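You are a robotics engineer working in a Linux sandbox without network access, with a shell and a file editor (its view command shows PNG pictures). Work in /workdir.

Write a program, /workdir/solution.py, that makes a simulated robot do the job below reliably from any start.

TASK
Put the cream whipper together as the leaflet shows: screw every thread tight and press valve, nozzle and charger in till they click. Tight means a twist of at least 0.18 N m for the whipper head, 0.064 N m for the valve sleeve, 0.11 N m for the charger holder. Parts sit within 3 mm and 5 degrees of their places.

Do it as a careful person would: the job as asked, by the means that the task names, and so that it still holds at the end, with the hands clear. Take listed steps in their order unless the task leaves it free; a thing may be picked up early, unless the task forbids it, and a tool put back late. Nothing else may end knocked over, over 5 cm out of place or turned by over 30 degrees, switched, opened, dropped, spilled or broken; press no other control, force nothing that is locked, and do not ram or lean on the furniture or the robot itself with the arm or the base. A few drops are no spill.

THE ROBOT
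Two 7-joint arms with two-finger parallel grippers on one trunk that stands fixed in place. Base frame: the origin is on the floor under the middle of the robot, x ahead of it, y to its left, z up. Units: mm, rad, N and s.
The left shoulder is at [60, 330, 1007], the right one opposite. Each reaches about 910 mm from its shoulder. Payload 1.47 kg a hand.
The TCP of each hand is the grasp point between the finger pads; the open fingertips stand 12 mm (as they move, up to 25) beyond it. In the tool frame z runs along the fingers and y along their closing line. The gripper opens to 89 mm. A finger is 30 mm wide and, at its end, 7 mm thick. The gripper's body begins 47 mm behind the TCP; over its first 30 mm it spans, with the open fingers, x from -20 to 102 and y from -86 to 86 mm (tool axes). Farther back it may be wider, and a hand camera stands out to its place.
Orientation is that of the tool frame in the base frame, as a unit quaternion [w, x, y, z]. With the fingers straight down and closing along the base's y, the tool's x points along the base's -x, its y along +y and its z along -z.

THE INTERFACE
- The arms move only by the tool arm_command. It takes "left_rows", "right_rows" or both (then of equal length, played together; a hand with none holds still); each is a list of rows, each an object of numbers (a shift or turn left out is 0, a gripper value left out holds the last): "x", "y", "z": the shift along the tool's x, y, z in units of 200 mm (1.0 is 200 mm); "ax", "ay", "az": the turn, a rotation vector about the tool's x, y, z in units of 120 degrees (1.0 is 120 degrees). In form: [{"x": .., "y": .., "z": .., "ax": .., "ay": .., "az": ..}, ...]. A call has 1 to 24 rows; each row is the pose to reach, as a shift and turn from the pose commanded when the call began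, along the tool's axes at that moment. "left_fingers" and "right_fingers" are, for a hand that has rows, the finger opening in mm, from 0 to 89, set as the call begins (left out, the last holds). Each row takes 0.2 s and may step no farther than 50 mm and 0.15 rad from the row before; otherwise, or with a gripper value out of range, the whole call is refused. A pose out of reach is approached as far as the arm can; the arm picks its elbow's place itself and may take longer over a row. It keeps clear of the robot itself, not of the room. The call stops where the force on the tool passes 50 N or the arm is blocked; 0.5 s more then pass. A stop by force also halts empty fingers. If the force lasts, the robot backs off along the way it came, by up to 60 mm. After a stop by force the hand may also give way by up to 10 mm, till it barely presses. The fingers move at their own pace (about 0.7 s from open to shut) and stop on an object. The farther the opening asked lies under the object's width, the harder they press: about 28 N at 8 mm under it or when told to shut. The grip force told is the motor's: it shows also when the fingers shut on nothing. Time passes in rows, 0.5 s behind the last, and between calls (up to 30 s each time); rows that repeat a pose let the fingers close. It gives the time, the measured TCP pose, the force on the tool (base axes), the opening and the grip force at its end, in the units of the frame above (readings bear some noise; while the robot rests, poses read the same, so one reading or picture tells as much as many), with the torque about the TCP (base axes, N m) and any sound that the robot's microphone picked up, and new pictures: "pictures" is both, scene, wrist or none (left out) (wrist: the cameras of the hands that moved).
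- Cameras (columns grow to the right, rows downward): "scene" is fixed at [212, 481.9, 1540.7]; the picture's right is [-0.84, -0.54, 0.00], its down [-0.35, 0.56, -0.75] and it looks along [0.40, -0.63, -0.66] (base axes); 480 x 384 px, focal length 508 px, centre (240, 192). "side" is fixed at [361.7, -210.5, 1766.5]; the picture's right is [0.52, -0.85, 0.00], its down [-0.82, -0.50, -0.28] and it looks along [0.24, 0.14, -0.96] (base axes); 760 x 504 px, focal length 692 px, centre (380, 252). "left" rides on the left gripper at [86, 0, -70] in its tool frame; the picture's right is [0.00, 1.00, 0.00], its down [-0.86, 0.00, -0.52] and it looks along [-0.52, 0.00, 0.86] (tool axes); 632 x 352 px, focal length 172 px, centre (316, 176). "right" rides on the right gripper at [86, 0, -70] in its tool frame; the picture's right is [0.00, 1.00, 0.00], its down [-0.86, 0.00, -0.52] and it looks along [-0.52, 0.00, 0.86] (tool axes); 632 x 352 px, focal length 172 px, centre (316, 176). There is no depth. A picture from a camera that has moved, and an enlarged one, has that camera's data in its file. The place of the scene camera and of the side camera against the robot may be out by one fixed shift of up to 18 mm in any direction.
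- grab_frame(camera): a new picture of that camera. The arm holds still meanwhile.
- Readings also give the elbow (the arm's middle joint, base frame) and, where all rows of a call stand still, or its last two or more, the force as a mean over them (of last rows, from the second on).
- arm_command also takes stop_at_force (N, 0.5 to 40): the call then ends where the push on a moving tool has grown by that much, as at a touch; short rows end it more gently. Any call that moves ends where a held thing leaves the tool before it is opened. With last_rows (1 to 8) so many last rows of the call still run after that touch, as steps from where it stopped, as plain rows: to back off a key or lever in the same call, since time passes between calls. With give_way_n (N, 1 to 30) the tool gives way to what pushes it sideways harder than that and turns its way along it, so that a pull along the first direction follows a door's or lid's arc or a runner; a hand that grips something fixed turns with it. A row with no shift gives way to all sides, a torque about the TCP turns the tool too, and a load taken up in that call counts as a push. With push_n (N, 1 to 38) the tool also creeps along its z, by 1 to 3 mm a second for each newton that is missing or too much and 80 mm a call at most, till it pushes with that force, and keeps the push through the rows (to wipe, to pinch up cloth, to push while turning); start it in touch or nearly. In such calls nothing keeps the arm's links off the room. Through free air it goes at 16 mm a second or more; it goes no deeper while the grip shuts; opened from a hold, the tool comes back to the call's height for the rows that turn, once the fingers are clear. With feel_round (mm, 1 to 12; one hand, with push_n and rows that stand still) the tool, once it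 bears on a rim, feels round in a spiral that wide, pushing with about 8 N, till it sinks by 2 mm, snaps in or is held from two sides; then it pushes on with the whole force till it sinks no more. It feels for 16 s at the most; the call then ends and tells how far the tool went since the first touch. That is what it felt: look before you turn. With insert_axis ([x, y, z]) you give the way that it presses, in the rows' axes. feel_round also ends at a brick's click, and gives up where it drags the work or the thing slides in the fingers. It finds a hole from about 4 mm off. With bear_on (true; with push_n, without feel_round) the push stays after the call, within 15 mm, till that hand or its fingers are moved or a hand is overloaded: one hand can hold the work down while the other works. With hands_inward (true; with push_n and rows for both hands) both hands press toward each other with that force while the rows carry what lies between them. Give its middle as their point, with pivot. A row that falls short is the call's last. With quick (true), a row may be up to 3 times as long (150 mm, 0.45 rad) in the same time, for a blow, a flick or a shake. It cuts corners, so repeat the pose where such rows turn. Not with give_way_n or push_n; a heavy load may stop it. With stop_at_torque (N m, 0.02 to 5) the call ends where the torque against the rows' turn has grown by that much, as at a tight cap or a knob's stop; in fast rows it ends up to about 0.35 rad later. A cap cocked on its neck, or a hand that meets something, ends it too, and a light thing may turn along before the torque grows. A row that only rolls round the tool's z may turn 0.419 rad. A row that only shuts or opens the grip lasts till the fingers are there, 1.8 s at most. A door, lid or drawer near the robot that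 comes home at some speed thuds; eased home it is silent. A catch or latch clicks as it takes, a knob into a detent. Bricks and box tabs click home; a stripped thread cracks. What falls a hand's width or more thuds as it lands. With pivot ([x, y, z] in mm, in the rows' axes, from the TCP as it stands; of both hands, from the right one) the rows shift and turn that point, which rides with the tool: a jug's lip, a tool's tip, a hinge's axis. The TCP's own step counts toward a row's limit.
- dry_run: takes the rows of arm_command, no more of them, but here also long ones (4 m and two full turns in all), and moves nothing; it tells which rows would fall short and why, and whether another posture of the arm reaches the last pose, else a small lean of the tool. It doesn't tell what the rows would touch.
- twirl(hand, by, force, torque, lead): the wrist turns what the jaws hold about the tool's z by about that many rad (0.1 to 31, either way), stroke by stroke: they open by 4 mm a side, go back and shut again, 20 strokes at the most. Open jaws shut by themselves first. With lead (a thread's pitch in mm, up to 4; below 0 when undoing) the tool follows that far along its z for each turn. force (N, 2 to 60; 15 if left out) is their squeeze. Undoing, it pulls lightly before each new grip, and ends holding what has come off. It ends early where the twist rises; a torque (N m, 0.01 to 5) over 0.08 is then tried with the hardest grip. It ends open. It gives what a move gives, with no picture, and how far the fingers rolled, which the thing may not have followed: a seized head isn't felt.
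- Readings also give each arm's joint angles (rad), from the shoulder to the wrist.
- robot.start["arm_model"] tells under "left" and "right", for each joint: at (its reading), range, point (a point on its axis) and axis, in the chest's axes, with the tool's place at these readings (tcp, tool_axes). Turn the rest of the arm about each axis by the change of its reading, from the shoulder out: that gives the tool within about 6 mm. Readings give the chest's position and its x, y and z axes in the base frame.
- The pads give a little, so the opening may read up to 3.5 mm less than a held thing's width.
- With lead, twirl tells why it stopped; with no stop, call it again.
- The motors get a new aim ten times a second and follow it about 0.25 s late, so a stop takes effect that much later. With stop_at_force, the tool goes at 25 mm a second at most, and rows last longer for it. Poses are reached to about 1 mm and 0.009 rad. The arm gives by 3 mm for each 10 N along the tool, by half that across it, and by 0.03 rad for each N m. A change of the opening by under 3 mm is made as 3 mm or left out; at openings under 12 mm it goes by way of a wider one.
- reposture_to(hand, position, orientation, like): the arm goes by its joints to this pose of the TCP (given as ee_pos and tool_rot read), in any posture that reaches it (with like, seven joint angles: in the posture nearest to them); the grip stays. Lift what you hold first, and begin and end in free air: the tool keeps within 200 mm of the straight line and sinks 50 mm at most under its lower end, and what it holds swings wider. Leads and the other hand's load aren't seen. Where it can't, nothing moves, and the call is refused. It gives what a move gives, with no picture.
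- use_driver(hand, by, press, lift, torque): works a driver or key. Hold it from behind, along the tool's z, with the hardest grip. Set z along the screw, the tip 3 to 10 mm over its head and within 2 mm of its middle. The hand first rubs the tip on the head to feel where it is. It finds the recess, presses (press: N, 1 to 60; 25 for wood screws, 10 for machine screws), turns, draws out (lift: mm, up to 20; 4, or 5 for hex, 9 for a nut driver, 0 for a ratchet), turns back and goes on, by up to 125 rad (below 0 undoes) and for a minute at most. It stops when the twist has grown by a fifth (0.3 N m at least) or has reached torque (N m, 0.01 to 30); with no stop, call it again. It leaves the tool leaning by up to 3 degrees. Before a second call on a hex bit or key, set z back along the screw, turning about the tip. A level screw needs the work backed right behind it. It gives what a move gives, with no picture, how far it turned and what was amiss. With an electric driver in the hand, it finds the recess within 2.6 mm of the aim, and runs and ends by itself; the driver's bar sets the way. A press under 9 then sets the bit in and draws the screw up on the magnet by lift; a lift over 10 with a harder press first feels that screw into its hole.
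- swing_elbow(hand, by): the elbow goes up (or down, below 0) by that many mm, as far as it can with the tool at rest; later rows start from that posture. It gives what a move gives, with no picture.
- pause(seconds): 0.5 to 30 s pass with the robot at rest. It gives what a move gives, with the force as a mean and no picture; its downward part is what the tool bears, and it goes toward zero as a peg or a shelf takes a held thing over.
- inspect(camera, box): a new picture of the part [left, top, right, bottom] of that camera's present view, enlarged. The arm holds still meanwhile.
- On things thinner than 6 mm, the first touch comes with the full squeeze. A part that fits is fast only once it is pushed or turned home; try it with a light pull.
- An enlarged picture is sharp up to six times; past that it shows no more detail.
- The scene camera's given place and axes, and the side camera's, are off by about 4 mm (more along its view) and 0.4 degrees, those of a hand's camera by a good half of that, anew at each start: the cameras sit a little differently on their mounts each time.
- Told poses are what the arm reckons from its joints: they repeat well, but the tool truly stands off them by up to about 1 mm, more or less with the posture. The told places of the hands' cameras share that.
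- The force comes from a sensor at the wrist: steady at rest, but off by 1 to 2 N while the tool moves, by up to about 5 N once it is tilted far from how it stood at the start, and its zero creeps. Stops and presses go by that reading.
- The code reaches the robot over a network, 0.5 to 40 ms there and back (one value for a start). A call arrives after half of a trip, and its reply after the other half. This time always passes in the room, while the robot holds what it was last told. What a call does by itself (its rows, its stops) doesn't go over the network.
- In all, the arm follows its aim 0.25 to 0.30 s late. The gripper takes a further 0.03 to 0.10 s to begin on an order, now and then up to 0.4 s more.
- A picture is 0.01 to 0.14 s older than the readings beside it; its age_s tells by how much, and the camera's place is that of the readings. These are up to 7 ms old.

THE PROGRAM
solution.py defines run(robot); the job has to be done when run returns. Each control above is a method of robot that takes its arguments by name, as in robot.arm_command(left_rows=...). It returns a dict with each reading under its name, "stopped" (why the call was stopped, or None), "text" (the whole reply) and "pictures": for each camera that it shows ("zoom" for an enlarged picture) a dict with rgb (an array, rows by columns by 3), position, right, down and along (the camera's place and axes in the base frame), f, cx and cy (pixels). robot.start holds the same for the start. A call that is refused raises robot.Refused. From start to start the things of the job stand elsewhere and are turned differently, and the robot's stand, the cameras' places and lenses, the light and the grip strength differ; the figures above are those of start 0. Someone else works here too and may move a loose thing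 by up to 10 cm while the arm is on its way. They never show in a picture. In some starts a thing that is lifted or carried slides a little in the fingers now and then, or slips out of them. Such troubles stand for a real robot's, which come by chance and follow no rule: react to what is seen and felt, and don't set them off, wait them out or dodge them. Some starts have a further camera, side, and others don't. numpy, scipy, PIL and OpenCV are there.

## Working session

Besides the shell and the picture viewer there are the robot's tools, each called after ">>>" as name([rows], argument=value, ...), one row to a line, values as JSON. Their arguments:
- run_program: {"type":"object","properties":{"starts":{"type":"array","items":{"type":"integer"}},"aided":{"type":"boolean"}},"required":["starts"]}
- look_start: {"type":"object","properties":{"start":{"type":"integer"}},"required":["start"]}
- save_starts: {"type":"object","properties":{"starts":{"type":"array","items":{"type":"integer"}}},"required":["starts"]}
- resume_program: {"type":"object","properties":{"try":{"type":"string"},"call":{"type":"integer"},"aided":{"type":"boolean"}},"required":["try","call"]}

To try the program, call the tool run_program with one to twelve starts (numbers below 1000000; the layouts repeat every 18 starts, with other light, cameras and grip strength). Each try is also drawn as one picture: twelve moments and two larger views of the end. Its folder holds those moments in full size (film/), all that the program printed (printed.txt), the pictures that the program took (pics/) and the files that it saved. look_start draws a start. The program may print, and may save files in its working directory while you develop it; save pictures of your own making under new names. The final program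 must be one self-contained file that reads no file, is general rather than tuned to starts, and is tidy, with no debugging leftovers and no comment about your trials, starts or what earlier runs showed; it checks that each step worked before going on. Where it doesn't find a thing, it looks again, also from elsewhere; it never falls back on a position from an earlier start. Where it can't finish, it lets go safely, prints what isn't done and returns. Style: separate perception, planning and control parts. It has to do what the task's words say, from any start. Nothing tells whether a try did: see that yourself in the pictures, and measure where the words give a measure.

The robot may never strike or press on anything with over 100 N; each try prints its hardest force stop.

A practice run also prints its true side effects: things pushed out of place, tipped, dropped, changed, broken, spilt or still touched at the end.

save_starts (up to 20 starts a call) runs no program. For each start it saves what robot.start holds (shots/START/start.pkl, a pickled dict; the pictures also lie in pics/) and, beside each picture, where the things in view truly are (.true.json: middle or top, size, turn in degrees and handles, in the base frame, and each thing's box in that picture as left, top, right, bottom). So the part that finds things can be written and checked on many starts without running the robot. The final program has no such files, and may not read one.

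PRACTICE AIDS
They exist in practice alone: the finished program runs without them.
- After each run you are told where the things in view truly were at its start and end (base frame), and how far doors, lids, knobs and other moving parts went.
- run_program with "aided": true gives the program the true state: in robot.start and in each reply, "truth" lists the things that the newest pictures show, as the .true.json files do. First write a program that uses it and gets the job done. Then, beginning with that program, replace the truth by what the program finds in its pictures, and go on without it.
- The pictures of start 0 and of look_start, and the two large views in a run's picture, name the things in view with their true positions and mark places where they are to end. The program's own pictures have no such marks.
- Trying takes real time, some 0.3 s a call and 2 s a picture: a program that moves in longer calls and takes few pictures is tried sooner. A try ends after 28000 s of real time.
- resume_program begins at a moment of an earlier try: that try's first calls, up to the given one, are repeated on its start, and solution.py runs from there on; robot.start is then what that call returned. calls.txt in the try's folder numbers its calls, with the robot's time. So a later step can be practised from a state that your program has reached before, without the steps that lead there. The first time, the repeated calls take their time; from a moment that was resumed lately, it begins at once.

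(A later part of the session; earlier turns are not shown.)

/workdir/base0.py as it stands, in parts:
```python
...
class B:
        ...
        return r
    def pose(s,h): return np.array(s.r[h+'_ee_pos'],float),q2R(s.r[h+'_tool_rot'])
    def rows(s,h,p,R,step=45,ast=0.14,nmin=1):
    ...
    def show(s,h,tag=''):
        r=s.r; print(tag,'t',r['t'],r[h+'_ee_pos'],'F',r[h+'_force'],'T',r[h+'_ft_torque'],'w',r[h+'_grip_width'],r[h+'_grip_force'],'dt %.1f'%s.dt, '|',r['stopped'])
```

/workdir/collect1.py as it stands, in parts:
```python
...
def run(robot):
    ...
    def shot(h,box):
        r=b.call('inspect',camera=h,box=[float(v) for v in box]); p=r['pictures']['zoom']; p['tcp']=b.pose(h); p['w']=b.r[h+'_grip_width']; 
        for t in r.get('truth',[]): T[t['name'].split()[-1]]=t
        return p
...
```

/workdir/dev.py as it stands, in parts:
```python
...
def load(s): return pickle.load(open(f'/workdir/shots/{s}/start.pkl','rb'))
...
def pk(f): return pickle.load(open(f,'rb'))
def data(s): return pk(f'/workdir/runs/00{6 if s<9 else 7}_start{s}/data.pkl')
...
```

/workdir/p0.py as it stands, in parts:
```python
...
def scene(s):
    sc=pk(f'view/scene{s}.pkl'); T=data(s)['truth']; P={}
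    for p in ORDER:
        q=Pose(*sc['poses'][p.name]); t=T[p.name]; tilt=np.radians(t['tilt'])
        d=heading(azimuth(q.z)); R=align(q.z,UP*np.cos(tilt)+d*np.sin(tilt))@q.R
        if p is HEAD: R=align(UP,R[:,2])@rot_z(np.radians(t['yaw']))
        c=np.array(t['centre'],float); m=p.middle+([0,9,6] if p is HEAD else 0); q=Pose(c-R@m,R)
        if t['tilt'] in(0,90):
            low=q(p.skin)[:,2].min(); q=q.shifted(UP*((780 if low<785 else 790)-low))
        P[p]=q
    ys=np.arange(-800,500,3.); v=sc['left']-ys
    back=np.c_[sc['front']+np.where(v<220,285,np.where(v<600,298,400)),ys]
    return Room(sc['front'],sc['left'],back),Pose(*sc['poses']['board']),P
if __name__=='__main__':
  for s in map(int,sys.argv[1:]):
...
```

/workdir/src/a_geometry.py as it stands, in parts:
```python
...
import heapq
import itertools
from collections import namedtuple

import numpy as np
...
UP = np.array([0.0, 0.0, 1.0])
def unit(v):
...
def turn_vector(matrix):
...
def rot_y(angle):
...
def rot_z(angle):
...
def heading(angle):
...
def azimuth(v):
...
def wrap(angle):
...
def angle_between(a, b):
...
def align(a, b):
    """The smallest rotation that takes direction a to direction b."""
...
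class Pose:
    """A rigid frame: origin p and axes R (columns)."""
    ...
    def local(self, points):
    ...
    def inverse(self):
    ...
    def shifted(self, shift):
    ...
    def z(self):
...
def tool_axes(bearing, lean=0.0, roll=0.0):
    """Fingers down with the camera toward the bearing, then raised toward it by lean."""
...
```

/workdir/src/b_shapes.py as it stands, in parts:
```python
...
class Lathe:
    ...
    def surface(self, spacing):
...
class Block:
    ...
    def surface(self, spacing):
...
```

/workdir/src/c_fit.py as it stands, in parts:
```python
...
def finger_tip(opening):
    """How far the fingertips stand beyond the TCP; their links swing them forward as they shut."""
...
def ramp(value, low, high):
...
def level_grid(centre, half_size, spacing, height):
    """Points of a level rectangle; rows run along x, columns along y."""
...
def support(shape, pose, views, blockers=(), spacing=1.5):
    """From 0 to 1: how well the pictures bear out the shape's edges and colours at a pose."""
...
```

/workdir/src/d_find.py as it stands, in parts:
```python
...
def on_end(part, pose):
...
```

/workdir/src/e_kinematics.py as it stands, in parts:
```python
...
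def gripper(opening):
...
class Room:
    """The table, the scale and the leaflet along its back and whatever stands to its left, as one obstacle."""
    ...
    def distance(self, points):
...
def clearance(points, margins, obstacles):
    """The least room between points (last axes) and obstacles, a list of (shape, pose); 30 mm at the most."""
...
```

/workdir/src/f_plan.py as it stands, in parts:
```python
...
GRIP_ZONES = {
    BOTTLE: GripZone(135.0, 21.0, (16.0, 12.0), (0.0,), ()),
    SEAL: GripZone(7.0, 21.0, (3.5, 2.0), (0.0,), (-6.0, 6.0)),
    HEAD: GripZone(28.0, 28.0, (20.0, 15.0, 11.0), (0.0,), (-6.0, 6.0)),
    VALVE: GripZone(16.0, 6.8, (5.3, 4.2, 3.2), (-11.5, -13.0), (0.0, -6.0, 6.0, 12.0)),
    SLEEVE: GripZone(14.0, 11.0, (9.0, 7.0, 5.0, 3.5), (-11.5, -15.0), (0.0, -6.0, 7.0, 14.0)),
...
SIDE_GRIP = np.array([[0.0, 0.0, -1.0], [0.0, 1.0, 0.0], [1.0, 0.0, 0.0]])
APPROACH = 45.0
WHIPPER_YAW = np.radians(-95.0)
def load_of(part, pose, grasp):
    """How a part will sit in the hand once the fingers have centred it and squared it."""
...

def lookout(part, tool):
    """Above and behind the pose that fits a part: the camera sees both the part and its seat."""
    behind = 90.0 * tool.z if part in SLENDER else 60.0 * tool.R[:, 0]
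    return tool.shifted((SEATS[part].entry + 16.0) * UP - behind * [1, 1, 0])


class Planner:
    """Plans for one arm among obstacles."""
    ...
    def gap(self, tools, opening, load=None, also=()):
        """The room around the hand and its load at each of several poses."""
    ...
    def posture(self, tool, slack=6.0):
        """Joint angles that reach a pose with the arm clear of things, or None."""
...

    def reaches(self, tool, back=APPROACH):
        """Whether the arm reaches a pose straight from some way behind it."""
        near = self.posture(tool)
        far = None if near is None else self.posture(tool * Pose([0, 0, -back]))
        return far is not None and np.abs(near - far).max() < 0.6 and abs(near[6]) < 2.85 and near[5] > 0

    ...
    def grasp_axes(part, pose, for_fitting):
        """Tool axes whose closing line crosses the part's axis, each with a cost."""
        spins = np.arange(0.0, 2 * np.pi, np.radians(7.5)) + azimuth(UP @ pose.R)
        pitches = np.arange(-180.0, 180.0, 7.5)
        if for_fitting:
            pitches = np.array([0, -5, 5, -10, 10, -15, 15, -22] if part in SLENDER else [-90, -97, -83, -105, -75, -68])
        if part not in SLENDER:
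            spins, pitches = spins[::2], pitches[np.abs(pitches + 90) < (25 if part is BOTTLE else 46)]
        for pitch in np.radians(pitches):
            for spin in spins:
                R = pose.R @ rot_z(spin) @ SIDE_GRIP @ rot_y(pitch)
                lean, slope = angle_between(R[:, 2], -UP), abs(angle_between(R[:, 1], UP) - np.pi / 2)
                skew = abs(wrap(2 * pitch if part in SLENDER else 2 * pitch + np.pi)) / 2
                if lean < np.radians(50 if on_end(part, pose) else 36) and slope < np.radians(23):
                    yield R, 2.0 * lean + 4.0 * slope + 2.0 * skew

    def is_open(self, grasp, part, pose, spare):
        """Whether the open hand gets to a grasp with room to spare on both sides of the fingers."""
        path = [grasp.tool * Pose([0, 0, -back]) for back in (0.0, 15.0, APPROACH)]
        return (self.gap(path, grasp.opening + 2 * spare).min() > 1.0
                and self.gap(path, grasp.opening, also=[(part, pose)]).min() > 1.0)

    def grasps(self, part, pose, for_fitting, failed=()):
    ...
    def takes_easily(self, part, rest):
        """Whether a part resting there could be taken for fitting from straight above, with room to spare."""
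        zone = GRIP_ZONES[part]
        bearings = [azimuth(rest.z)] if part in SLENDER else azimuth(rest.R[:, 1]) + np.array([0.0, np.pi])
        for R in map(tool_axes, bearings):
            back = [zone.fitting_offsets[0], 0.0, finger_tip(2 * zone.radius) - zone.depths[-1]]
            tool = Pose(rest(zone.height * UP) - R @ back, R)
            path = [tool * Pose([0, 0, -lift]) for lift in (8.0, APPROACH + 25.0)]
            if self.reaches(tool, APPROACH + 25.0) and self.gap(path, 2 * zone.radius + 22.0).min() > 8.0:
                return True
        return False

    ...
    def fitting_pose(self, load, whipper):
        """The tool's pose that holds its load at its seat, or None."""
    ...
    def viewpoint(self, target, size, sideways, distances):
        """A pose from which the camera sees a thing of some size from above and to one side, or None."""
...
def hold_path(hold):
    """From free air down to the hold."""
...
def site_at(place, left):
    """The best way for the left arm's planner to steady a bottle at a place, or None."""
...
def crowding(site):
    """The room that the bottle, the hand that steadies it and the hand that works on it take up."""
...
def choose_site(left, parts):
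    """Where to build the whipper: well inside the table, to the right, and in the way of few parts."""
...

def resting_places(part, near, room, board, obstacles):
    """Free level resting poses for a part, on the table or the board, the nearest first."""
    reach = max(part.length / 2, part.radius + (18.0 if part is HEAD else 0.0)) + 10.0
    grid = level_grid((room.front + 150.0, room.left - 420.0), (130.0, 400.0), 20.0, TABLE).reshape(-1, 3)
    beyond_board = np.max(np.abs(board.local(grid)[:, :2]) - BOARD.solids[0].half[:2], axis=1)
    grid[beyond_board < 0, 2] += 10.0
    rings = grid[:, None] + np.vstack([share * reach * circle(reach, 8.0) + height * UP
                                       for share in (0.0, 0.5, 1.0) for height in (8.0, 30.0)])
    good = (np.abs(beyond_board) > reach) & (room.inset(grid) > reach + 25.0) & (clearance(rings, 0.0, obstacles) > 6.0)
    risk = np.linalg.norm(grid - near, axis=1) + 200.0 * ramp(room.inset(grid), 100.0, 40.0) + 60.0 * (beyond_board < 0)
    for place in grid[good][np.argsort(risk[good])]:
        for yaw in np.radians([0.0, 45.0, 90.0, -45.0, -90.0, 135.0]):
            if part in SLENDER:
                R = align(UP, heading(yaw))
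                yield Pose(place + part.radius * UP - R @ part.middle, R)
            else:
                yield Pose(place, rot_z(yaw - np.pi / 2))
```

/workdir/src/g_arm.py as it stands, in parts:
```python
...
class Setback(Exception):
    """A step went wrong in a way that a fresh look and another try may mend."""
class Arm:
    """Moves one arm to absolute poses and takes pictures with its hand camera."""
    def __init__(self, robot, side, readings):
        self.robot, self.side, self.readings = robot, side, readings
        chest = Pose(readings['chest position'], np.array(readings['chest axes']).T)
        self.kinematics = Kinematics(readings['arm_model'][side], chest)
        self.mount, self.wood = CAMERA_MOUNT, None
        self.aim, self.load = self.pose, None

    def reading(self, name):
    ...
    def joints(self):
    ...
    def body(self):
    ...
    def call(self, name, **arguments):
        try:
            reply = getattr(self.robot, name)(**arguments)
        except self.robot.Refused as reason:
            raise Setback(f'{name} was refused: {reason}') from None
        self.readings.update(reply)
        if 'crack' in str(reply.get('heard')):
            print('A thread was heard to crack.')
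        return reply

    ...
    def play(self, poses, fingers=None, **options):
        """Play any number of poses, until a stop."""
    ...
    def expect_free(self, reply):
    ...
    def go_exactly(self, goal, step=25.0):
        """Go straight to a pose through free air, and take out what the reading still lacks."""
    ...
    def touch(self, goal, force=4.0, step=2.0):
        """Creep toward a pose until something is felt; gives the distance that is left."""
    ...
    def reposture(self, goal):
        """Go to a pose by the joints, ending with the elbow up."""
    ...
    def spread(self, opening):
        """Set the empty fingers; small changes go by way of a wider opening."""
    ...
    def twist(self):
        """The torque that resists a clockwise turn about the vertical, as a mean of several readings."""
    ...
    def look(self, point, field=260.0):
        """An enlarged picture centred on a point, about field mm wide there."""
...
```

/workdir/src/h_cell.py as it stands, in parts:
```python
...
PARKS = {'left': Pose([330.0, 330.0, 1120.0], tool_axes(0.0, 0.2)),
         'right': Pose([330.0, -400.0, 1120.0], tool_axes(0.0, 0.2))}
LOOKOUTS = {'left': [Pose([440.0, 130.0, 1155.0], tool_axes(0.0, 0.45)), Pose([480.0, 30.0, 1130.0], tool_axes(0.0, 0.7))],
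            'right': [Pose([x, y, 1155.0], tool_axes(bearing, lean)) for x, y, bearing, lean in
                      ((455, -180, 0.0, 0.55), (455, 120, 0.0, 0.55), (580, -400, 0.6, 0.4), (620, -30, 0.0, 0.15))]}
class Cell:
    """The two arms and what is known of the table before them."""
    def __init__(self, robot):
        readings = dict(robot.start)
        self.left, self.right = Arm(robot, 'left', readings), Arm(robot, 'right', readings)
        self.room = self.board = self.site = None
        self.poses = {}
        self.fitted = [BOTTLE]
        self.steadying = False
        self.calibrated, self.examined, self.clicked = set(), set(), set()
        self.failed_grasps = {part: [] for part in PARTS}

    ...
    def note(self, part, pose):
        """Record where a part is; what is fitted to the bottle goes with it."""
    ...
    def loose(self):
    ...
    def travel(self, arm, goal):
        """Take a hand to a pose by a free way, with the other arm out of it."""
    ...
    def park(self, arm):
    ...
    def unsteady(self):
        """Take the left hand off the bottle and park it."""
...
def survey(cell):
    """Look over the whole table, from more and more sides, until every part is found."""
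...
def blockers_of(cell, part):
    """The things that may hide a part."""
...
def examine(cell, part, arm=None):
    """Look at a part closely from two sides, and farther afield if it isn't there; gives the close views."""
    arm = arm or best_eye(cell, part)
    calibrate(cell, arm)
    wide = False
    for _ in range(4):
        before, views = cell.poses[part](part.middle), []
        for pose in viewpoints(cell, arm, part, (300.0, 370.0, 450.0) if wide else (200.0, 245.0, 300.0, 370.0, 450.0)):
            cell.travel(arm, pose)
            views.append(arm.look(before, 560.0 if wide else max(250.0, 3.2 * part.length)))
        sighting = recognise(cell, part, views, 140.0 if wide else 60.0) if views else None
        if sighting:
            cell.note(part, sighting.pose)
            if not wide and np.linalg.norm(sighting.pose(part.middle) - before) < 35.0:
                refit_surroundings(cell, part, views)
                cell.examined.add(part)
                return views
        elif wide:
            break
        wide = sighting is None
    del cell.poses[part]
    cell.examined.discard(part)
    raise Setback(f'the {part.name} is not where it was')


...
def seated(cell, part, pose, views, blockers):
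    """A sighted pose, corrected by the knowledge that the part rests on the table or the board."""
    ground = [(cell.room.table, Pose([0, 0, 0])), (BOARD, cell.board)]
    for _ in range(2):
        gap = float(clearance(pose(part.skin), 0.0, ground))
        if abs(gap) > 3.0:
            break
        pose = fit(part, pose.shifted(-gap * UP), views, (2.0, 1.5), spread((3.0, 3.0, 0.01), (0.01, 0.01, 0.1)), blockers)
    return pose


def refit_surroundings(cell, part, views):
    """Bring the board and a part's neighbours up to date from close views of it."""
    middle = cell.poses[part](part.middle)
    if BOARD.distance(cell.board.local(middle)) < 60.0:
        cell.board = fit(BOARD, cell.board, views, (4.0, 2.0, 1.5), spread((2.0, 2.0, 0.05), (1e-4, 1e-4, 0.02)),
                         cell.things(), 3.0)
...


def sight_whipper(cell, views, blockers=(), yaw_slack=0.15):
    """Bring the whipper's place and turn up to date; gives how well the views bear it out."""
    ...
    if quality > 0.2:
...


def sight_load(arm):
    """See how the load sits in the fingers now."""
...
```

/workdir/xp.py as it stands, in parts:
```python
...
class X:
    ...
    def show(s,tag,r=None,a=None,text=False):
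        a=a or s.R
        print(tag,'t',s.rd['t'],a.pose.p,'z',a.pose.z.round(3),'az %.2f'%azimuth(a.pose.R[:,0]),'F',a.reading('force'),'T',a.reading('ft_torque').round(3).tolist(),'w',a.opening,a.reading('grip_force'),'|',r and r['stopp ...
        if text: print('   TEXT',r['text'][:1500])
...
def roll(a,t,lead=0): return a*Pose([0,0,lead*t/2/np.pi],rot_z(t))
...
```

```bash
cd /workdir; cat > src/i_handle.py <<'E'
from h_cell import *
# ---8<---
# ============================================================================ planning: laying the parts out

Relay = namedtuple('Relay', 'part arm grasp rest')
FAIR_COST = 1.8


def is_on_whipper(cell, part):
    """Whether a part stands on its seat, fast or not."""
    held = cell.seat(part).inverse() * cell.poses[part]
    ready = PARTS.index(part) == len(cell.fitted)
    return ready and np.hypot(*held.p[:2]) < 4.5 and -4.0 < held.p[2] < SEATS[part].entry - 2.0 and held.z[2] > 0.94


def crowds_site(cell, part):
    return clearance(cell.poses[part](part.skin), 0.0, crowding(cell.site)) < 8.0


def fitting_planner(cell, part, *without):
    """The right arm's planner, and the whipper's pose, for the time when a part's turn has come."""
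    whipper = cell.poses[BOTTLE] if cell.steadying or HEAD in cell.fitted else Pose(cell.site.place, rot_z(WHIPPER_YAW))
    if HEAD not in cell.fitted:
        whipper = Pose(whipper.p, rot_z(WHIPPER_YAW))
    built = [(earlier, whipper * SEATS[earlier].place) for earlier in PARTS[:PARTS.index(part)]]
    left = cell.left.body() if cell.steadying else cell.site.body
    obstacles = cell.obstacles(part, *cell.fitted, *without) + built + left
    return Planner(cell.right.kinematics, cell.room, obstacles), whipper


def fitting_grasp(cell, part):
    """The best grasp by which the right hand can take a part and fit it when its turn has come, or None."""
    planner, whipper = fitting_planner(cell, part, *PARTS[:PARTS.index(part)])
    pose = cell.poses[part]
    grasps = itertools.islice(planner.grasps(part, pose, True, cell.failed_grasps[part]), 8)
    return next((grasp for grasp in grasps if planner.fitting_pose(load_of(part, pose, grasp), whipper)), None)


def staging_place(cell, arm, load, near):
    """Where an arm can lay its load for the right hand to take; failing that, where the right hand can fetch it."""
    part, planner = load.part, cell.planner(arm, load.part)
    obstacles = cell.obstacles(part) + crowding(cell.site)
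    for taker in (fitting_planner(cell, part)[0], cell.planner(cell.right, part)):
        for rest in resting_places(part, near, cell.room, cell.board, obstacles):
            if planner.release(load, rest) and taker.takes_easily(part, rest):
                return rest
    return None


def plan_relay(cell, part, arms):
    """The best way to lay a part somewhere handier, or None."""
    pose, plans = cell.poses[part], []
    for arm in arms:
        grasps = cell.planner(arm, part).grasps(part, pose, False, cell.failed_grasps[part])
        for grasp in itertools.islice(grasps, 3):
            rest = staging_place(cell, arm, load_of(part, pose, grasp), pose(part.middle))
            if rest:
                plans.append(Relay(part, arm, grasp, rest))
                break
        if plans and plans[0].grasp.cost < 1.0:
            break
    return min(plans, key=lambda plan: plan.grasp.cost, default=None)


def next_relay(cell, parts, arms):
    """The relay that is due so that the parts can be fitted, if any, and the parts that can't be got at."""
    stuck = []
    for part in parts:
        grasp = None if crowds_site(cell, part) and not cell.steadying else fitting_grasp(cell, part)
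        if grasp is None or grasp.cost > FAIR_COST:
            plan = plan_relay(cell, part, arms)
            if plan and (grasp is None or plan.grasp.cost + 1.0 < grasp.cost):
                return plan, []
            stuck += [part] if grasp is None else []
    for part in stuck:
        gaps = {other: clearance(cell.poses[part](part.skin), 30.0, [(other, cell.poses[other])])
                for other in cell.loose() if other is not part and not is_on_whipper(cell, other)}
        for other in sorted(gaps, key=gaps.get):
            plan = plan_relay(cell, other, arms) if gaps[other] < 10.0 else None
            if plan:
                return plan, stuck
    return None, stuck


# ============================================================================ control: picking and placing

def squeeze(part, width):
    """The opening to ask for to hold a part: the soft seal has to be squashed."""
    return 26.0 if part is SEAL else max(width - 10.0, 0.0)


def has_hold(arm):
    return arm.reading('grip_force') > 1.0 and arm.opening > 5.0


def pick(cell, arm, part, grasp, views):
    """Take a part, after a last look from just before it, and lift it a little."""
    arm.spread(grasp.opening)
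    cell.travel(arm, grasp.tool * Pose([0, 0, -APPROACH]))
    before = cell.poses[part]
    confirm(cell, arm, part, views)
    pose, anchor = cell.poses[part], GRIP_ZONES[part].height * UP
    swing = rot_z(turn_vector(pose.R @ before.R.T)[2])
    tool = grasp.tool.turned(swing, before(anchor)).shifted((pose(anchor) - before(anchor)) * [1, 1, 0])
    cell.failed_grasps[part].append(tool)
    arm.go_exactly(tool * Pose([0, 0, 8.0 - APPROACH]))
    if arm.touch(tool, 5.0, 3.0) > 2.0:
        raise Setback(f'the fingers met something on their way to the {part.name}')
    arm.grip(squeeze(part, grasp.width))
    if not has_hold(arm) or arm.opening > grasp.width + 3.5:
        arm.grip(grasp.opening)
        raise Setback(f'the fingers did not close on the {part.name}')
    cell.failed_grasps[part].pop()
    arm.load = load_of(part, cell.poses.pop(part), grasp._replace(tool=arm.pose, width=arm.opening))
    arm.go(arm.aim.shifted(lift_of(part) * UP), 8.0)


def let_go(cell, arm, opening):
    """Open the fingers and draw the hand back."""
    part, pose = arm.load.part, arm.pose * arm.load.held
    arm.load = None
    cell.note(part, pose)
    arm.grip(opening)
    arm.go(arm.aim * Pose([0, 0, -APPROACH]), 12.0)


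def put_down(cell, arm, rest):
    part = arm.load.part
    release = cell.planner(arm).release(arm.load, rest)
    if release is None:
        raise Setback(f'the {part.name} cannot be laid down there')
    cell.travel(arm, release.tool.shifted(lift_of(part) * UP))
    arm.touch(release.tool, 3.0, 2.0)
    let_go(cell, arm, release.opening)
    cell.note(part, rest)


def relay(cell, plan):
    part, arm = plan.part, plan.arm
    views = examine(cell, part, arm)
    plan = plan_relay(cell, part, [arm])
    if plan:
        pick(cell, arm, part, plan.grasp, views)
        put_down(cell, arm, plan.rest)
        cell.examined.discard(part)


def move_bottle(cell):
    arm, views = cell.right, examine(cell, BOTTLE, cell.right)
    grasp = next(cell.planner(arm, BOTTLE).grasps(BOTTLE, cell.poses[BOTTLE], False, cell.failed_grasps[BOTTLE]), None)
    if grasp is None:
        raise Setback('the bottle cannot be grasped')
    pick(cell, arm, BOTTLE, grasp, views)
    put_down(cell, arm, Pose(cell.site.place, (arm.pose * arm.load.held).R))


def steady_bottle(cell):
    """Close the left hand round the bottle, while the right hand's camera watches that it stays where it is."""
    left, right = cell.left, cell.right
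    sight_whipper(cell, examine(cell, BOTTLE, right))
    place = cell.poses[BOTTLE].p
    site = site_at(place, Planner(left.kinematics, cell.room, cell.obstacles(*cell.fitted)))
    watch = site and Planner(right.kinematics, cell.room, cell.obstacles() + site.body).viewpoint(
        place + 90.0 * UP, 70.0, -1.0, (260.0, 320.0, 400.0))
    if not watch:
        cell.site = None
        raise Setback('the left hand cannot get at the bottle')
    cell.travel(right, watch)
    left.spread(85.0)
    path = hold_path(site.hold)
    left.reposture(path[0])
    cell.site, cell.steadying = site, True
    try:
        left.go(path[1])
        left.go(path[2])
        view = right.look(place + 70.0 * UP, 400.0)
        if sight_whipper(cell, [view]) < 0.2 or np.linalg.norm(cell.poses[BOTTLE].p - place) > 3.0:
            raise Setback('the bottle has moved')
        if left.touch(site.hold, 3.0, 4.0) > 4.0:
            raise Setback('the left hand met something on its way to the bottle')
        left.grip(45.0)
        if abs(left.opening - 2 * BOTTLE.radius) > 4.0:
            raise Setback('the left hand did not close on the bottle')
    except Setback:
        cell.unsteady()
        raise


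def lay_out(cell):
    """One step toward having the bottle at its site in the left hand, and every part where the right hand gets it."""
    unseen = [part for part in cell.loose() if part not in cell.examined]
    if unseen:
        examine(cell, min(unseen, key=lambda part: cell.poses[part].p[1]))
        return
    lying = [part for part in cell.loose() if not is_on_whipper(cell, part)]
    if cell.site is None:
        left = Planner(cell.left.kinematics, cell.room, [(BOARD, cell.board)])
        cell.site = choose_site(left, [(part, cell.poses[part]) for part in lying])
    placed = len(cell.fitted) > 1 or np.linalg.norm(cell.poses[BOTTLE].p - cell.site.place) < 12.0
    plan, stuck = next_relay(cell, [part for part in lying if placed or crowds_site(cell, part)], [cell.right, cell.left])
    if plan:
        relay(cell, plan)
    elif not placed:
        move_bottle(cell)
    elif lying and lying[0] in stuck:
        cell.examined.discard(lying[0])
        raise Setback(f'the {lying[0].name} cannot be grasped')
    else:
        steady_bottle(cell)
E
cat > src/j_job.py <<'E'
from i_handle import *
# ---8<---
# ============================================================================ control: fitting

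# tight is the twist asked for; tips is the fingertips' height on the part; opening and lift free them between strokes.
Thread = namedtuple('Thread', 'pitch tight tips opening lift')
THREADS = {HEAD: Thread(3.0, 0.18, 8.0, 89.0, 12.0), SLEEVE: Thread(1.5, 0.064, 16.0, 34.0, 0.0),
           HOLDER: Thread(2.0, 0.11, 66.5, 38.0, 0.0)}
THREAD_TURNS = 3.0
CLICKING = (VALVE, NOZZLE, CHARGER)


def put_on(cell):
    """Set the right hand's load on its seat, and press it in if it is one that clicks."""
    arm, part = cell.right, cell.right.load.part
    for _ in range(3):
        cell.travel(arm, lookout(part, plan_fitting(cell)))
        view = arm.look(cell.seat(part).p, 200.0)
        sight_whipper(cell, [view], [(part, arm.pose * arm.load.held)])
        sight_load(arm)
        tool = plan_fitting(cell)
        above = tool.shifted((SEATS[part].entry + 7.0) * UP)
        arm.go(above.shifted(9.0 * UP), 15.0)
        arm.go_exactly(above)
        if lower(cell, tool):
            let_go(cell, arm, 2 * GRIP_ZONES[part].radius + 12.0)
            cell.note(part, Pose(cell.seat(part).p + slack_of(part) * UP, cell.poses[part].R))
            return
        arm.go(Pose(np.r_[arm.aim.p[:2], above.p[2] + 9.0], arm.aim.R), 5.0)
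    raise Setback(f'the {part.name} did not go onto its seat')


def plan_fitting(cell):
    tool = cell.planner(cell.right).fitting_pose(cell.right.load, cell.poses[BOTTLE])
    if tool is None:
        raise Setback(f'the {cell.right.load.part.name} cannot be fitted as it is held')
    return tool


def slack_of(part):
    """How far above its seat a part rests before it is screwed down."""
    return THREAD_TURNS * THREADS[part].pitch if part in THREADS else 0.0


def lower(cell, tool):
    """Bring the load down by feel, toward the tool's pose for its seat; tells whether it went in."""
    arm, part = cell.right, cell.right.load.part
    entry, heard = SEATS[part].entry, len(arm.sounds)

    def height():
        return arm.pose.p[2] - tool.p[2]

    def push(force, **options):
        arm.follow([arm.aim], push_n=force, insert_axis=(-UP @ arm.aim.R).tolist(), **options)

    arm.touch(tool.shifted((slack_of(part) - 2.0) * UP), 3.0, 1.5)
    if part is SEAL:
        return height() < entry - 1.0
    if part in THREADS:
        if height() > slack_of(part) + 2.5:
            push(6.0, feel_round=3.0)
            arm.touch(Pose(np.r_[arm.aim.p[:2], tool.p[2] + slack_of(part) - 2.0], arm.aim.R), 3.0, 1.5)
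        return height() < slack_of(part) + 3.0
    if 'snap' not in arm.sounds[heard:]:
        push(13.0, feel_round=3.0)
    if 'snap' in arm.sounds[heard:]:
        cell.fast.add(part)
    return part in cell.fast or height() < entry - 4.0


def press(cell, part):
    """Push a part that stands on its seat home from above, with the fingertips."""
    arm, opening = cell.right, 30.0 if part is SEAL else 0.0
    top = Pose(cell.seat(part).p + (part.length + finger_tip(opening)) * UP, tool_axes(0.0))
    arm.spread(opening)
    cell.travel(arm, top.shifted(30.0 * UP))
    arm.go_exactly(top.shifted(15.0 * UP))
    arm.touch(top.shifted(-2.0 * UP), 3.0, 1.5)
    arm.follow([arm.aim] * 8, push_n=6.0 if part is SEAL else 25.0)
    arm.go(top.shifted(30.0 * UP), 10.0)
    cell.fast.add(part)


def rolled(tool, angle, pitch=0.0):
    return tool * Pose([0, 0, pitch * angle / (2 * np.pi)], rot_z(angle))


def screw(cell, part):
    """Turn a part down its thread from above, stroke by stroke, until it is tight."""
    arm, thread, width = cell.right, THREADS[part], 2 * GRIP_ZONES[part].radius
    seat, pose = cell.seat(part), cell.poses[part]
    radial, lever = azimuth(seat.p - arm.kinematics.shoulder), azimuth(pose.R[:, 1])
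    slack, turned = np.clip(pose.p[2] - seat.p[2], 0.0, slack_of(part)), 0.0
    arm.spread(thread.opening)
    while turned < 2 * np.pi * (THREAD_TURNS + 1.5):
        bearing = next(bearing for bearing in radial + np.arange(2.6, -1.0, -0.05)
                       if part is not HEAD or abs(np.sin(lever - turned - bearing)) < 0.5)
        height = max(slack - thread.pitch * turned / (2 * np.pi), 0.75 * thread.pitch)
        tool = Pose(seat.p + (height + thread.tips + finger_tip(width)) * UP, tool_axes(bearing))
        if turned:
            back = (bearing - azimuth(arm.aim.R[:, 0])) % (2 * np.pi)
            arm.expect_free(arm.play([rolled(arm.aim, -angle) for angle in np.linspace(0, back, int(back / 0.4) + 2)[1:]]))
        else:
            cell.travel(arm, tool.shifted(45.0 * UP))
            zero = arm.twist()
        arm.go_exactly(tool.shifted((thread.lift if turned else 30.0) * UP))
        if (thread.lift or not turned) and arm.touch(tool, 5.0, 4.0) > 2.0:
            raise Setback(f'the fingers met something on their way round the {part.name}')
        try:
            angle, tight = stroke(arm, part, zero)
        finally:
            arm.grip(thread.opening)
        turned += max(angle, 0.3)
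        arm.go(arm.aim.shifted((45.0 if tight else thread.lift) * UP))
        cell.note(part, Pose(pose.p - min(slack, thread.pitch * turned / (2 * np.pi)) * UP, rot_z(-turned) @ pose.R))
        if tight:
            cell.fast.add(part)
            return
    raise Setback(f'the {part.name} did not come tight')


def stroke(arm, part, zero):
    """Grip and turn as far as the wrist goes; gives the angle turned and whether the part is tight."""
    thread, width = THREADS[part], 2 * GRIP_ZONES[part].radius
    arm.grip(width - 10.0)
    if abs(arm.opening - width) > 3.5:
        raise Setback(f'the fingers did not close on the {part.name}')
    start, twists = arm.joints[6], []
    angles = np.arange(0.2, min(2.1 - start, 4.85), 0.2)
    reply = arm.follow([rolled(arm.aim, angle, thread.pitch) for angle in angles],
                       stop_at_torque=float(np.clip(0.8 * thread.tight, 0.08, 0.12)))
    if reply['stopped'] and 'torque' not in reply['stopped']:
        arm.expect_free(reply)
    while reply['stopped'] and len(twists) < 11 and max(twists, default=0.0) < 1.4 * thread.tight + 0.04:
        arm.follow([rolled(arm.aim, 0.06)])
        twists.append(arm.twist() - zero)
    return arm.joints[6] - start, max(twists, default=0.0) > 1.15 * thread.tight + 0.02


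# ============================================================================ the job

def is_home(cell, part):
    held = cell.seat(part).inverse() * cell.poses[part]
    return np.hypot(*held.p[:2]) < 2.5 and abs(held.p[2]) < 2.2 and angle_between(held.z, UP) < np.radians(7.0)


def fit_next(cell):
    """One step toward having the leaflet's next part fitted, while the left hand steadies the bottle."""
    part, arm = cell.loose()[0], cell.right
    views = examine(cell, part, arm)
    if np.linalg.norm(cell.poses[part].p - cell.seat(part).p) < 30.0:
        sight_whipper(cell, views, [(part, cell.poses[part])])
    if not is_on_whipper(cell, part):
        cell.fast.discard(part)
        plan, stuck = next_relay(cell, [part], [arm])
        if plan:
            relay(cell, plan)
        elif stuck:
            cell.unsteady()
        else:
            pick(cell, arm, part, fitting_grasp(cell, part), views)
            put_on(cell)
    elif is_home(cell, part) and (part is SEAL or part in cell.fast):
        cell.fitted.append(part)
        yaw = azimuth(cell.poses[part if part is HEAD else BOTTLE].R[:, 0])
        cell.note(BOTTLE, Pose(cell.poses[BOTTLE].p, rot_z(yaw)))
        print(f'The {part.name} is fitted.')
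    elif part in THREADS:
        screw(cell, part)
    else:
        press(cell, part)


def get_clear(cell, arm):
    """Draw a hand away from whatever it is close to."""
    planner = cell.planner(arm)
    if planner.gap([arm.aim], arm.opening, arm.load)[0] < 9.0:
        ways = [[arm.aim.shifted(share * 50.0 * unit(way)) for share in (0.1, 0.3, 0.6, 1.0)]
                for way in (-arm.aim.z, UP, UP - arm.aim.z)]
        arm.go(max(ways, key=lambda way: np.minimum(planner.gap(way, arm.opening, arm.load), 9.0).sum())[-1], 8.0)


def recover(cell):
    """After a setback: end with empty hands in free air, and a guess at where a lost part has gone."""
    for arm in ([cell.right] if cell.steadying else [cell.right, cell.left]) if cell.room else []:
        if arm.load and not has_hold(arm):
            part, pose = arm.load.part, arm.pose * arm.load.held
            arm.load = None
            cell.note(part, pose.shifted((TABLE - pose(part.skin)[:, 2].min()) * UP))
            if part is not BOTTLE and np.linalg.norm((pose.p - cell.seat(part).p)[:2]) < 6.0:
                cell.note(part, Pose(cell.seat(part).p + slack_of(part) * UP, pose.R))
            cell.examined.discard(part)
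        get_clear(cell, arm)
        if arm.load:
            part, pose = arm.load.part, arm.pose * arm.load.held
            rest = Pose(cell.site.place, pose.R) if part is BOTTLE else staging_place(cell, arm, arm.load, pose.p)
            if rest is None:
                raise Setback(f'there is no place to lay the {part.name} down')
            put_down(cell, arm, rest)
            cell.examined.discard(part)


def advance(cell):
    if len(cell.poses) < len(PARTS):
        survey(cell)
    elif cell.steadying:
        fit_next(cell)
    else:
        lay_out(cell)


def finish(cell):
    """Leave the work with the hands empty and clear."""
    for step in (lambda: recover(cell), cell.unsteady, lambda: cell.park(cell.right), lambda: cell.park(cell.left)):
        try:
            step()
        except Setback as reason:
            print(f'While drawing back: {reason}.')


def run(robot):
    cell, setbacks, shaken = Cell(robot), 0, False
    for _ in range(150):
        if not cell.loose() or setbacks > 20:
            break
        try:
            if shaken:
                recover(cell)
            shaken = False
            advance(cell)
        except Setback as reason:
            print(f'Setback: {reason}.')
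            setbacks, shaken = setbacks + 1, True
    finish(cell)
    undone = ', '.join(part.name for part in cell.loose())
    print(f'Not fitted: {undone}.' if undone else 'The whipper is together.')
E
python - <<'E'
p='/workdir/src/h_cell.py'; s=open(p).read()
s=s.replace("self.calibrated, self.examined, self.clicked = set(), set(), set()","self.calibrated, self.examined, self.fast = set(), set(), set()")
s=s.replace('''def refit_surroundings(''','''def confirm(cell, arm, part, views):
    """A last look at a part from where the hand is, which adds to earlier views unless the part has moved."""
    pose, blockers = cell.poses[part], blockers_of(cell, part)
    view = arm.look(pose(part.middle), max(160.0, 2.8 * part.length))
    pose = fit(part, pose, views + [view], (3.0, 2.0, 1.0), spread(3.0, 1e-4 if part is BOTTLE else 0.1), blockers)
    if support(part, pose, [view], blockers) < 0.22:
        raise Setback(f'the {part.name} has moved')
    cell.note(part, seated(cell, part, pose, views + [view], blockers))


def refit_surroundings(''')
s=s.replace("(0.01, 0.01, 0.1)), blockers)","(1e-3, 1e-3, 0.1)), blockers)")
open(p,'w').write(s)
p='/workdir/src/g_arm.py'; s=open(p).read()
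s=s.replace("self.aim, self.load = self.pose, None","self.aim, self.load, self.sounds = self.pose, None, []")
s=s.replace('''        if 'crack' in str(reply.get('heard')):
            print('A thread was heard to crack.')
''','''        self.sounds += re.findall('[a-z]+', str(reply.get('heard') or ''))
''')
open(p,'w').write(s)
p='/workdir/src/a_geometry.py'; s=open(p).read()
s=s.replace("import itertools\n","import itertools\nimport re\n")
open(p,'w').write(s)
p='/workdir/src/f_plan.py'; s=open(p).read()
s=s.replace('''def lookout(''','''def lift_of(part):
    return 14.0 if part is BOTTLE else 24.0


def lookout(''')
s=s.replace('''        return (self.gap(path, grasp.opening + 2 * spare).min() > 1.0
                and self.gap(path, grasp.opening, also=[(part, pose)]).min() > 1.0)''','''        return (self.gap(path, grasp.opening + 2 * spare).min() > 1.0
                and self.gap(path, grasp.opening, also=[(part, pose)]).min() > 1.0
                and self.gap([grasp.tool.shifted(lift_of(part) * UP)], grasp.width)[0] > 1.0)''')
open(p,'w').write(s)
E
cat > dry.py <<'E'
"""Kinematic dry run of the job logic with true poses (no physics, no pictures)."""
import sys,time
from dev import *
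import j_job as J, h_cell as H, i_handle as I, g_arm as G
from j_job import *
S=load(0)
def scene(s):
    sc=pk(f'view/scene{s}.pkl'); T=data(s)['truth']; P={}
    for p in PARTS:
        q=Pose(*sc['poses'][p.name]); t=T[p.name]; tilt=np.radians(t['tilt'])
        d=heading(azimuth(q.z)); R=align(q.z,UP*np.cos(tilt)+d*np.sin(tilt))@q.R
        if p is HEAD: R=align(UP,R[:,2])@rot_z(np.radians(t['yaw']))
        c=np.array(t['centre'],float); m=p.middle+([0,9,6] if p is HEAD else 0); q=Pose(c-R@m,R)
        if t['tilt'] in(0,90):
            low=q(p.skin)[:,2].min(); q=q.shifted(UP*((780 if low<785 else 790)-low))
        P[p]=q
    f,l=sc['front'],sc['left']; b=T['board']
    return Room(f,l,Pose([f+288,l-105,780]),Pose([f+(310 if s not in(1,6,7,13,16) else 296),l-440,780])),Pose(np.r_[b['centre'][:2],780],rot_z(np.radians(b['yaw']+90))),P
class Robot:
    class Refused(Exception): pass
    start=S
def setpose(a,p,q=None):
    a.aim=p; a.readings[a.side+'_ee_pos']=p.p; a.readings[a.side+'_tool_rot']=np.roll(Rotation.from_matrix(p.R).as_quat(),1)
    q=a.kinematics.inverse(p,0.,0.)
    if q is None: print('   NO IK',p.p)
    else: a.readings[a.side+'_joint angles']=q
ROWS=[0]
def follow(a,poses,fingers=None,**o):
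    setpose(a,poses[-1]); ROWS[0]+=len(poses)+2.5
    if fingers is not None: a.readings[a.side+'_grip_width']=fingers; a.readings[a.side+'_grip_force']=0
    return dict(stopped=None)
def grip(a,w):
    sq=w<a.opening-9 and sys._getframe(1).f_code.co_name in('pick','steady_bottle')
    a.readings[a.side+'_grip_width']=(w+10 if w!=26 and w!=45 else 27 if w==26 else 62) if sq else w; a.readings[a.side+'_grip_force']=20*sq
G.Arm.follow=follow; G.Arm.reposture=setpose; G.Arm.grip=grip; G.Arm.look=lambda *a:None; G.Arm.calibrate=lambda a:True
def patch(n,f):
    for m in (H,I,J):
        if hasattr(m,n): setattr(m,n,f)
patch('recognise',lambda cell,part,views,reach:Sighting(cell.poses[part],1.)); patch('refit_surroundings',lambda *a:None); patch('confirm',lambda *a:None)
patch('sight_whipper',lambda *a:1.); patch('sight_load',lambda a:None)
def lower(cell,tool): setpose(cell.right,tool); cell.fast.add(cell.right.load.part); return True
def screw(cell,part): cell.note(part,Pose(cell.seat(part).p,rot_z(-0.15)@cell.poses[part].R)); cell.fast.add(part)
patch('lower',lower); patch('screw',screw)
LOG=[]
_pick=I.pick
def pick(cell,arm,part,g,v): LOG.append('%s%s%s%.1f'%(part.name[:3],'' if sys._getframe(1).f_code.co_name=='fit_next' else '>','L' if arm is cell.left else '',g.cost)); _pick(cell,arm,part,g,v)
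pick.__code__=pick.__code__.replace(co_name='pick'); patch('pick',pick)
_route=Planner.route; RT=[]
def route(*a):
    t=time.time(); r=_route(*a); RT.append(time.time()-t)
    if r is None or RT[-1]>3: LOG.append('[route %s %.0fs %s->%s %s]'%(r and len(r),RT[-1],a[1].p.round(),a[3].p.round(),a[5] and a[5].part.name))
    return r
Planner.route=route
J.print=lambda s:None if 'fitted.' in s and 'Not' not in s or 'together' in s else LOG.append('<'+s+'>')
def go(s,sc=None):
    room,board,P=sc or scene(s); C=H.Cell
    def mk(robot):
        c=C(robot); c.room,c.board,c.poses=room,board,dict(P); setpose(c.left,PARKS['left']); setpose(c.right,LOOKOUTS['right'][1]); go.cell=c; return c
    J.Cell=mk; LOG.clear(); RT.clear(); ROWS[0]=0; t=time.time(); J.run(Robot())
    out=[k for i,k in enumerate(LOG) if k not in LOG[max(0,i-4):i]]
    print(s,' '.join(out)[:900],'| %.0fs route %.0fs sim %.0fs'%(time.time()-t,sum(RT),ROWS[0]*.2),flush=True)
if __name__=='__main__':
    for s in map(int,sys.argv[1:]): go(s)
E
timeout 500 python dry.py 3 0
```

```text
(no output)
```

```bash
cd /workdir; cat > /tmp/d.py <<'E'
import sys,faulthandler; sys.path.insert(0,'/workdir'); faulthandler.dump_traceback_later(40,exit=True)
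import dry
class L(list):
    def append(s,x): print(x,flush=True); list.append(s,x)
dry.LOG=L()
dry.go(int(sys.argv[1]))
E
python /tmp/d.py 3 2>&1 | head -40
```

```text
bot>0.0
val>0.0
sle>L0.4
sea0.0
[route 4 5s [662. -58. 841.]->[ 569. -305.  958.] seal]
hea0.0
val0.1
sle0.9
[route 3 4s [559. 162. 832.]->[ 640. -395.  995.] sleeve]
noz0.4
[route 3 8s [531.  66. 831.]->[ 640. -396.  998.] nozzle]
Timeout (0:00:40)!
Thread 0x00007f696389e780 (most recent call first):
  File "/workdir/src/a_geometry.py", line 17 in unit
  File "/workdir/src/a_geometry.py", line 50 in angle_between
  File "/workdir/src/f_plan.py", line 84 in grasp_axes
  File "/workdir/src/f_plan.py", line 101 in grasps
  File "/workdir/src/i_handle.py", line 55 in plan_relay
  File "/workdir/src/i_handle.py", line 71 in next_relay
  File "/workdir/src/i_handle.py", line 200 in lay_out
  File "/workdir/src/j_job.py", line 209 in advance
  File "/workdir/src/j_job.py", line 230 in run
  File "/workdir/dry.py", line 59 in go
  File "/tmp/d.py", line 6 in <module>
```

```bash
cd /workdir; cat > /tmp/d.py <<'E'
import sys,faulthandler; sys.path.insert(0,'/workdir'); faulthandler.dump_traceback_later(100,exit=True)
import dry
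from dry import *
nr=I.next_relay
def n(cell,parts,arms):
    t=time.time(); r=nr(cell,parts,arms); print('next',[p.name[:3] for p in parts],r[0] and (r[0].part.name,r[0].arm.side,r[0].grasp.cost,r[0].rest.p),[p.name for p in r[1]],'%.1f'%(time.time()-t),flush=True)
    if r[1]:
        p=r[1][0]; pl,w=I.fitting_planner(cell,p,*PARTS[:PARTS.index(p)]); print(cell.poses[p].p,cell.poses[p].z,w.p,w.R[:,0])
        for g in itertools.islice(pl.grasps(p,cell.poses[p],True),5): print('  ',g.cost,g.tool.z,load_of(p,cell.poses[p],g).held.p,load_of(p,cell.poses[p],g).held.z)
        sys.exit()
    return r
dry.patch('next_relay',n)
dry.go(int(sys.argv[1]))
E
python /tmp/d.py 3 2>&1 | head -40
```

```text
next [] None [] 0.0
next ['sea', 'hea', 'val', 'sle', 'noz', 'cha', 'hol'] ('valve', 'right', np.float64(0.014024244622712257), array([588. ,  51.5, 796.8])) [] 0.9
next ['sea', 'hea', 'val', 'sle', 'noz', 'cha', 'hol'] ('sleeve', 'left', np.float64(0.398984260511004), array([559. , 189.5, 791. ])) ['charger'] 4.4
[695.13 157.23 788.96] [-0.74  0.67 -0.  ] [ 629. -305.  780.] [-0.09 -1.   -0.  ]
```

```bash
cd /workdir; cat > /tmp/d.py <<'E'
import sys; sys.path.insert(0,'/workdir')
from dry import *
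room,board,P=scene(3); c=Cell(Robot()); c.room,c.board,c.poses=room,board,P
p=CHARGER; pl=c.planner(c.left,p); pose=P[p]
print(board.local(pose(p.middle)),azimuth(pose.z))
print([ (round(g.cost,1),g.opening) for g in itertools.islice(pl.grasps(p,pose,False),5)])
R=tool_axes(azimuth(pose.z)); tool=Pose(pose(36*UP)-R@[0,0,finger_tip(18)-7.3],R)
print(pl.reaches(tool),pl.kinematics.inverse(tool))
for sh,q in pl.obstacles:
    h=gripper(26); d=sh.distance(q.local(tool(h.skin)))-h.margins; print(getattr(sh,'name','room'),d.min().round(1),h.skin[d.argmin()])
E
python /tmp/d.py 3 2>&1 | head -40
```

```text
[ 28.65 151.52   8.96] 2.4076094818702924
[(np.float64(0.0), 31.0), (np.float64(0.3), 31.0), (np.float64(0.3), 31.0), (np.float64(0.4), 31.0), (np.float64(0.5), 31.0)]
True [ 0.24  0.7   0.    1.51 -0.    0.93  2.65]
room 1.7 [-15.    13.    24.91]
board 23.7 [-15.   -20.5   20.47]
bottle 329.3 [-38. -53. -90.]
seal 169.6 [-22. -54. -47.]
head 239.4 [-22. -54. -47.]
valve 112.8 [ 22. -54. -47.]
sleeve 14.9 [ 15.   -20.5   16.02]
nozzle 126.4 [  0.   -59.66 -43.04]
holder 239.9 [-22. -54. -47.]
gripper 568.4 [   6.55  -45.53 -270.  ]
arm 666.6 [   6.55  -45.53 -270.  ]
```

```bash
cd /workdir; python - <<'E'
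p='/workdir/src/f_plan.py'; s=open(p).read()
a=s.index('def resting_places(')
s=s[:a]+'''def resting_places(part, near, room, board, obstacles):
    """Free level resting poses for a part, on the table or the board, the nearest first."""
    grid = level_grid((room.front + 150.0, room.left - 420.0), (130.0, 400.0), 20.0, TABLE).reshape(-1, 3)
    options = []
    for yaw in np.radians([0.0, 45.0, 90.0, -45.0, -90.0, 135.0]):
        R = align(UP, heading(yaw)) if part in SLENDER else rot_z(yaw - np.pi / 2)
        rest = Pose(part.radius * UP - R @ part.middle if part in SLENDER else 0 * UP, R)
        skins = grid[:, None] + rest(part.surface(12.0))
        beyond_board = np.max(np.abs(board.local(skins)[..., :2]) - BOARD.solids[0].half[:2], axis=-1)
        on_board, inset = beyond_board.max(axis=1) < -12.0, room.inset(skins).min(axis=1)
        gap = clearance(skins + (10.0 * on_board[:, None, None] + 14.0) * UP, 0.0, obstacles)
        good = (on_board | (beyond_board.min(axis=1) > 15.0)) & (inset > 28.0) & (gap > 13.0)
        risk = np.linalg.norm(grid - near, axis=1) + 200.0 * ramp(inset, 80.0, 25.0) + 60.0 * on_board + 10.0 * abs(yaw)
        options += [(risk[i], rest.shifted(grid[i] + 10.0 * on_board[i] * UP)) for i in np.flatnonzero(good)]
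    return [rest for _, rest in sorted(options, key=lambda option: option[0])]
'''
a=s.index('        for pitch in np.radians(pitches):\n            for spin'); b=s.index('    def is_open(')
s=s[:a]+'''        pitches = np.radians(pitches)
        axes = (pose.R @ np.array([rot_z(spin) for spin in spins]) @ SIDE_GRIP)[:, None] @ np.array([rot_y(p) for p in pitches])
        lean, slope = np.arccos(np.clip(-axes[..., 2, 2], -1, 1)), np.abs(np.arcsin(np.clip(axes[..., 2, 1], -1, 1)))
        skew = np.abs(wrap(2 * pitches + (0.0 if part in SLENDER else np.pi))) / 2
        good = (lean < np.radians(50 if on_end(part, pose) else 36)) & (slope < np.radians(23))
        return zip(axes[good], (2.0 * lean + 4.0 * slope + 2.0 * skew)[good])

'''+s[b:]
s=s.replace('''    def reaches(self, tool, back=APPROACH):
        """Whether the arm reaches a pose straight from some way behind it."""
        near = self.posture(tool)
        far = None if near is None else self.posture(tool * Pose([0, 0, -back]))''','''    def reaches(self, tool, back=APPROACH, slack=6.0):
        """Whether the arm reaches a pose straight from some way behind it, with some slack before it is stretched."""
        near = self.posture(tool, slack)
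        far = self.posture(tool * Pose([0, 0, -back]), slack) if back and near is not None else near''')
s=s.replace("self.reaches(tool, APPROACH + 25.0) and","self.reaches(tool, APPROACH + 25.0, 25.0) and")
open(p,'w').write(s)
E
cat > /tmp/d.py <<'E'
import sys; sys.path.insert(0,'/workdir')
import dry,cProfile,pstats,signal
def h(*a): raise KeyboardInterrupt
signal.signal(signal.SIGALRM,h); signal.alarm(200)
pr=cProfile.Profile(); pr.enable()
try: dry.go(3)
except KeyboardInterrupt: print(dry.LOG)
pr.disable(); pstats.Stats(pr).sort_stats('cumtime').print_stats(32)
E
python /tmp/d.py 3 2>&1 | cut -c1-150| grep -v "^$" | head -44
```

```text
['bot>0.0', 'val>0.0', 'cha>L0.0', '[route None 141s [668. 181. 831.]->[643.  32. 841.] charger]', '<Setback: there is no free way for the hand.>']
         71648923 function calls (71648635 primitive calls) in 200.000 seconds
   Ordered by: cumulative time
   List reduced from 382 to 32 due to restriction <32>
   ncalls  tottime  percall  cumtime  percall filename:lineno(function)
        1    0.000    0.000  200.000  200.000 /workdir/dry.py:55(go)
        1    0.000    0.000  199.988  199.988 /workdir/src/j_job.py:221(run)
    32/31    0.001    0.000  192.898    6.223 /workdir/src/h_cell.py:53(travel)
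       32    0.001    0.000  192.783    6.024 /workdir/dry.py:49(route)
       32    0.017    0.001  192.781    6.024 /workdir/src/f_plan.py:204(route)
     5048    0.147    0.000  192.261    0.038 /workdir/src/f_plan.py:216(is_free)
        4    0.000    0.000  192.158   48.040 /workdir/src/i_handle.py:127(put_down)
        2    0.254    0.127  191.893   95.946 /workdir/src/f_plan.py:234(shortest_way)
       11    0.000    0.000  148.935   13.540 /workdir/src/j_job.py:203(advance)
       11    0.000    0.000  148.935   13.540 /workdir/src/i_handle.py:189(lay_out)
        2    0.001    0.001  142.849   71.424 /workdir/src/i_handle.py:138(relay)
    71718   28.919    0.000  141.010    0.002 /workdir/src/e_kinematics.py:137(clearance)
    10521    0.249    0.000  127.509    0.012 /workdir/src/f_plan.py:46(gap)
     9866    0.247    0.000  126.930    0.013 /workdir/src/f_plan.py:212(are_clear)
    65658    0.600    0.000   64.450    0.001 /workdir/src/f_plan.py:55(posture)
   234367   13.393    0.000   60.863    0.000 /workdir/src/b_shapes.py:53(distance)
    71203    0.220    0.000   58.418    0.001 /workdir/src/e_kinematics.py:133(distance)
        1    0.000    0.000   51.050   51.050 /workdir/src/j_job.py:183(recover)
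  2317598   48.315    0.000   48.315    0.000 {method 'reduce' of 'numpy.ufunc' objects}
    65811    2.384    0.000   34.850    0.001 /workdir/src/e_kinematics.py:51(inverse)
   237244    0.144    0.000   31.981    0.000 {method 'max' of 'numpy.ndarray' objects}
    27412    0.163    0.000   30.513    0.001 /workdir/src/b_shapes.py:99(distance)
   131622    8.897    0.000   30.441    0.000 /workdir/src/e_kinematics.py:31(_chain)
    71235    2.811    0.000   24.657    0.000 /workdir/src/e_kinematics.py:120(back_row)
    65841   12.395    0.000   18.479    0.000 /workdir/src/b_shapes.py:16(distance)
   775957   14.152    0.000   14.152    0.000 {built-in method numpy._core._multiarray_umath.c_einsum}
    60778    0.290    0.000   12.292    0.000 /workdir/src/e_kinematics.py:98(links)
    60778    1.721    0.000   12.002    0.000 /workdir/src/e_kinematics.py:23(forward)
```

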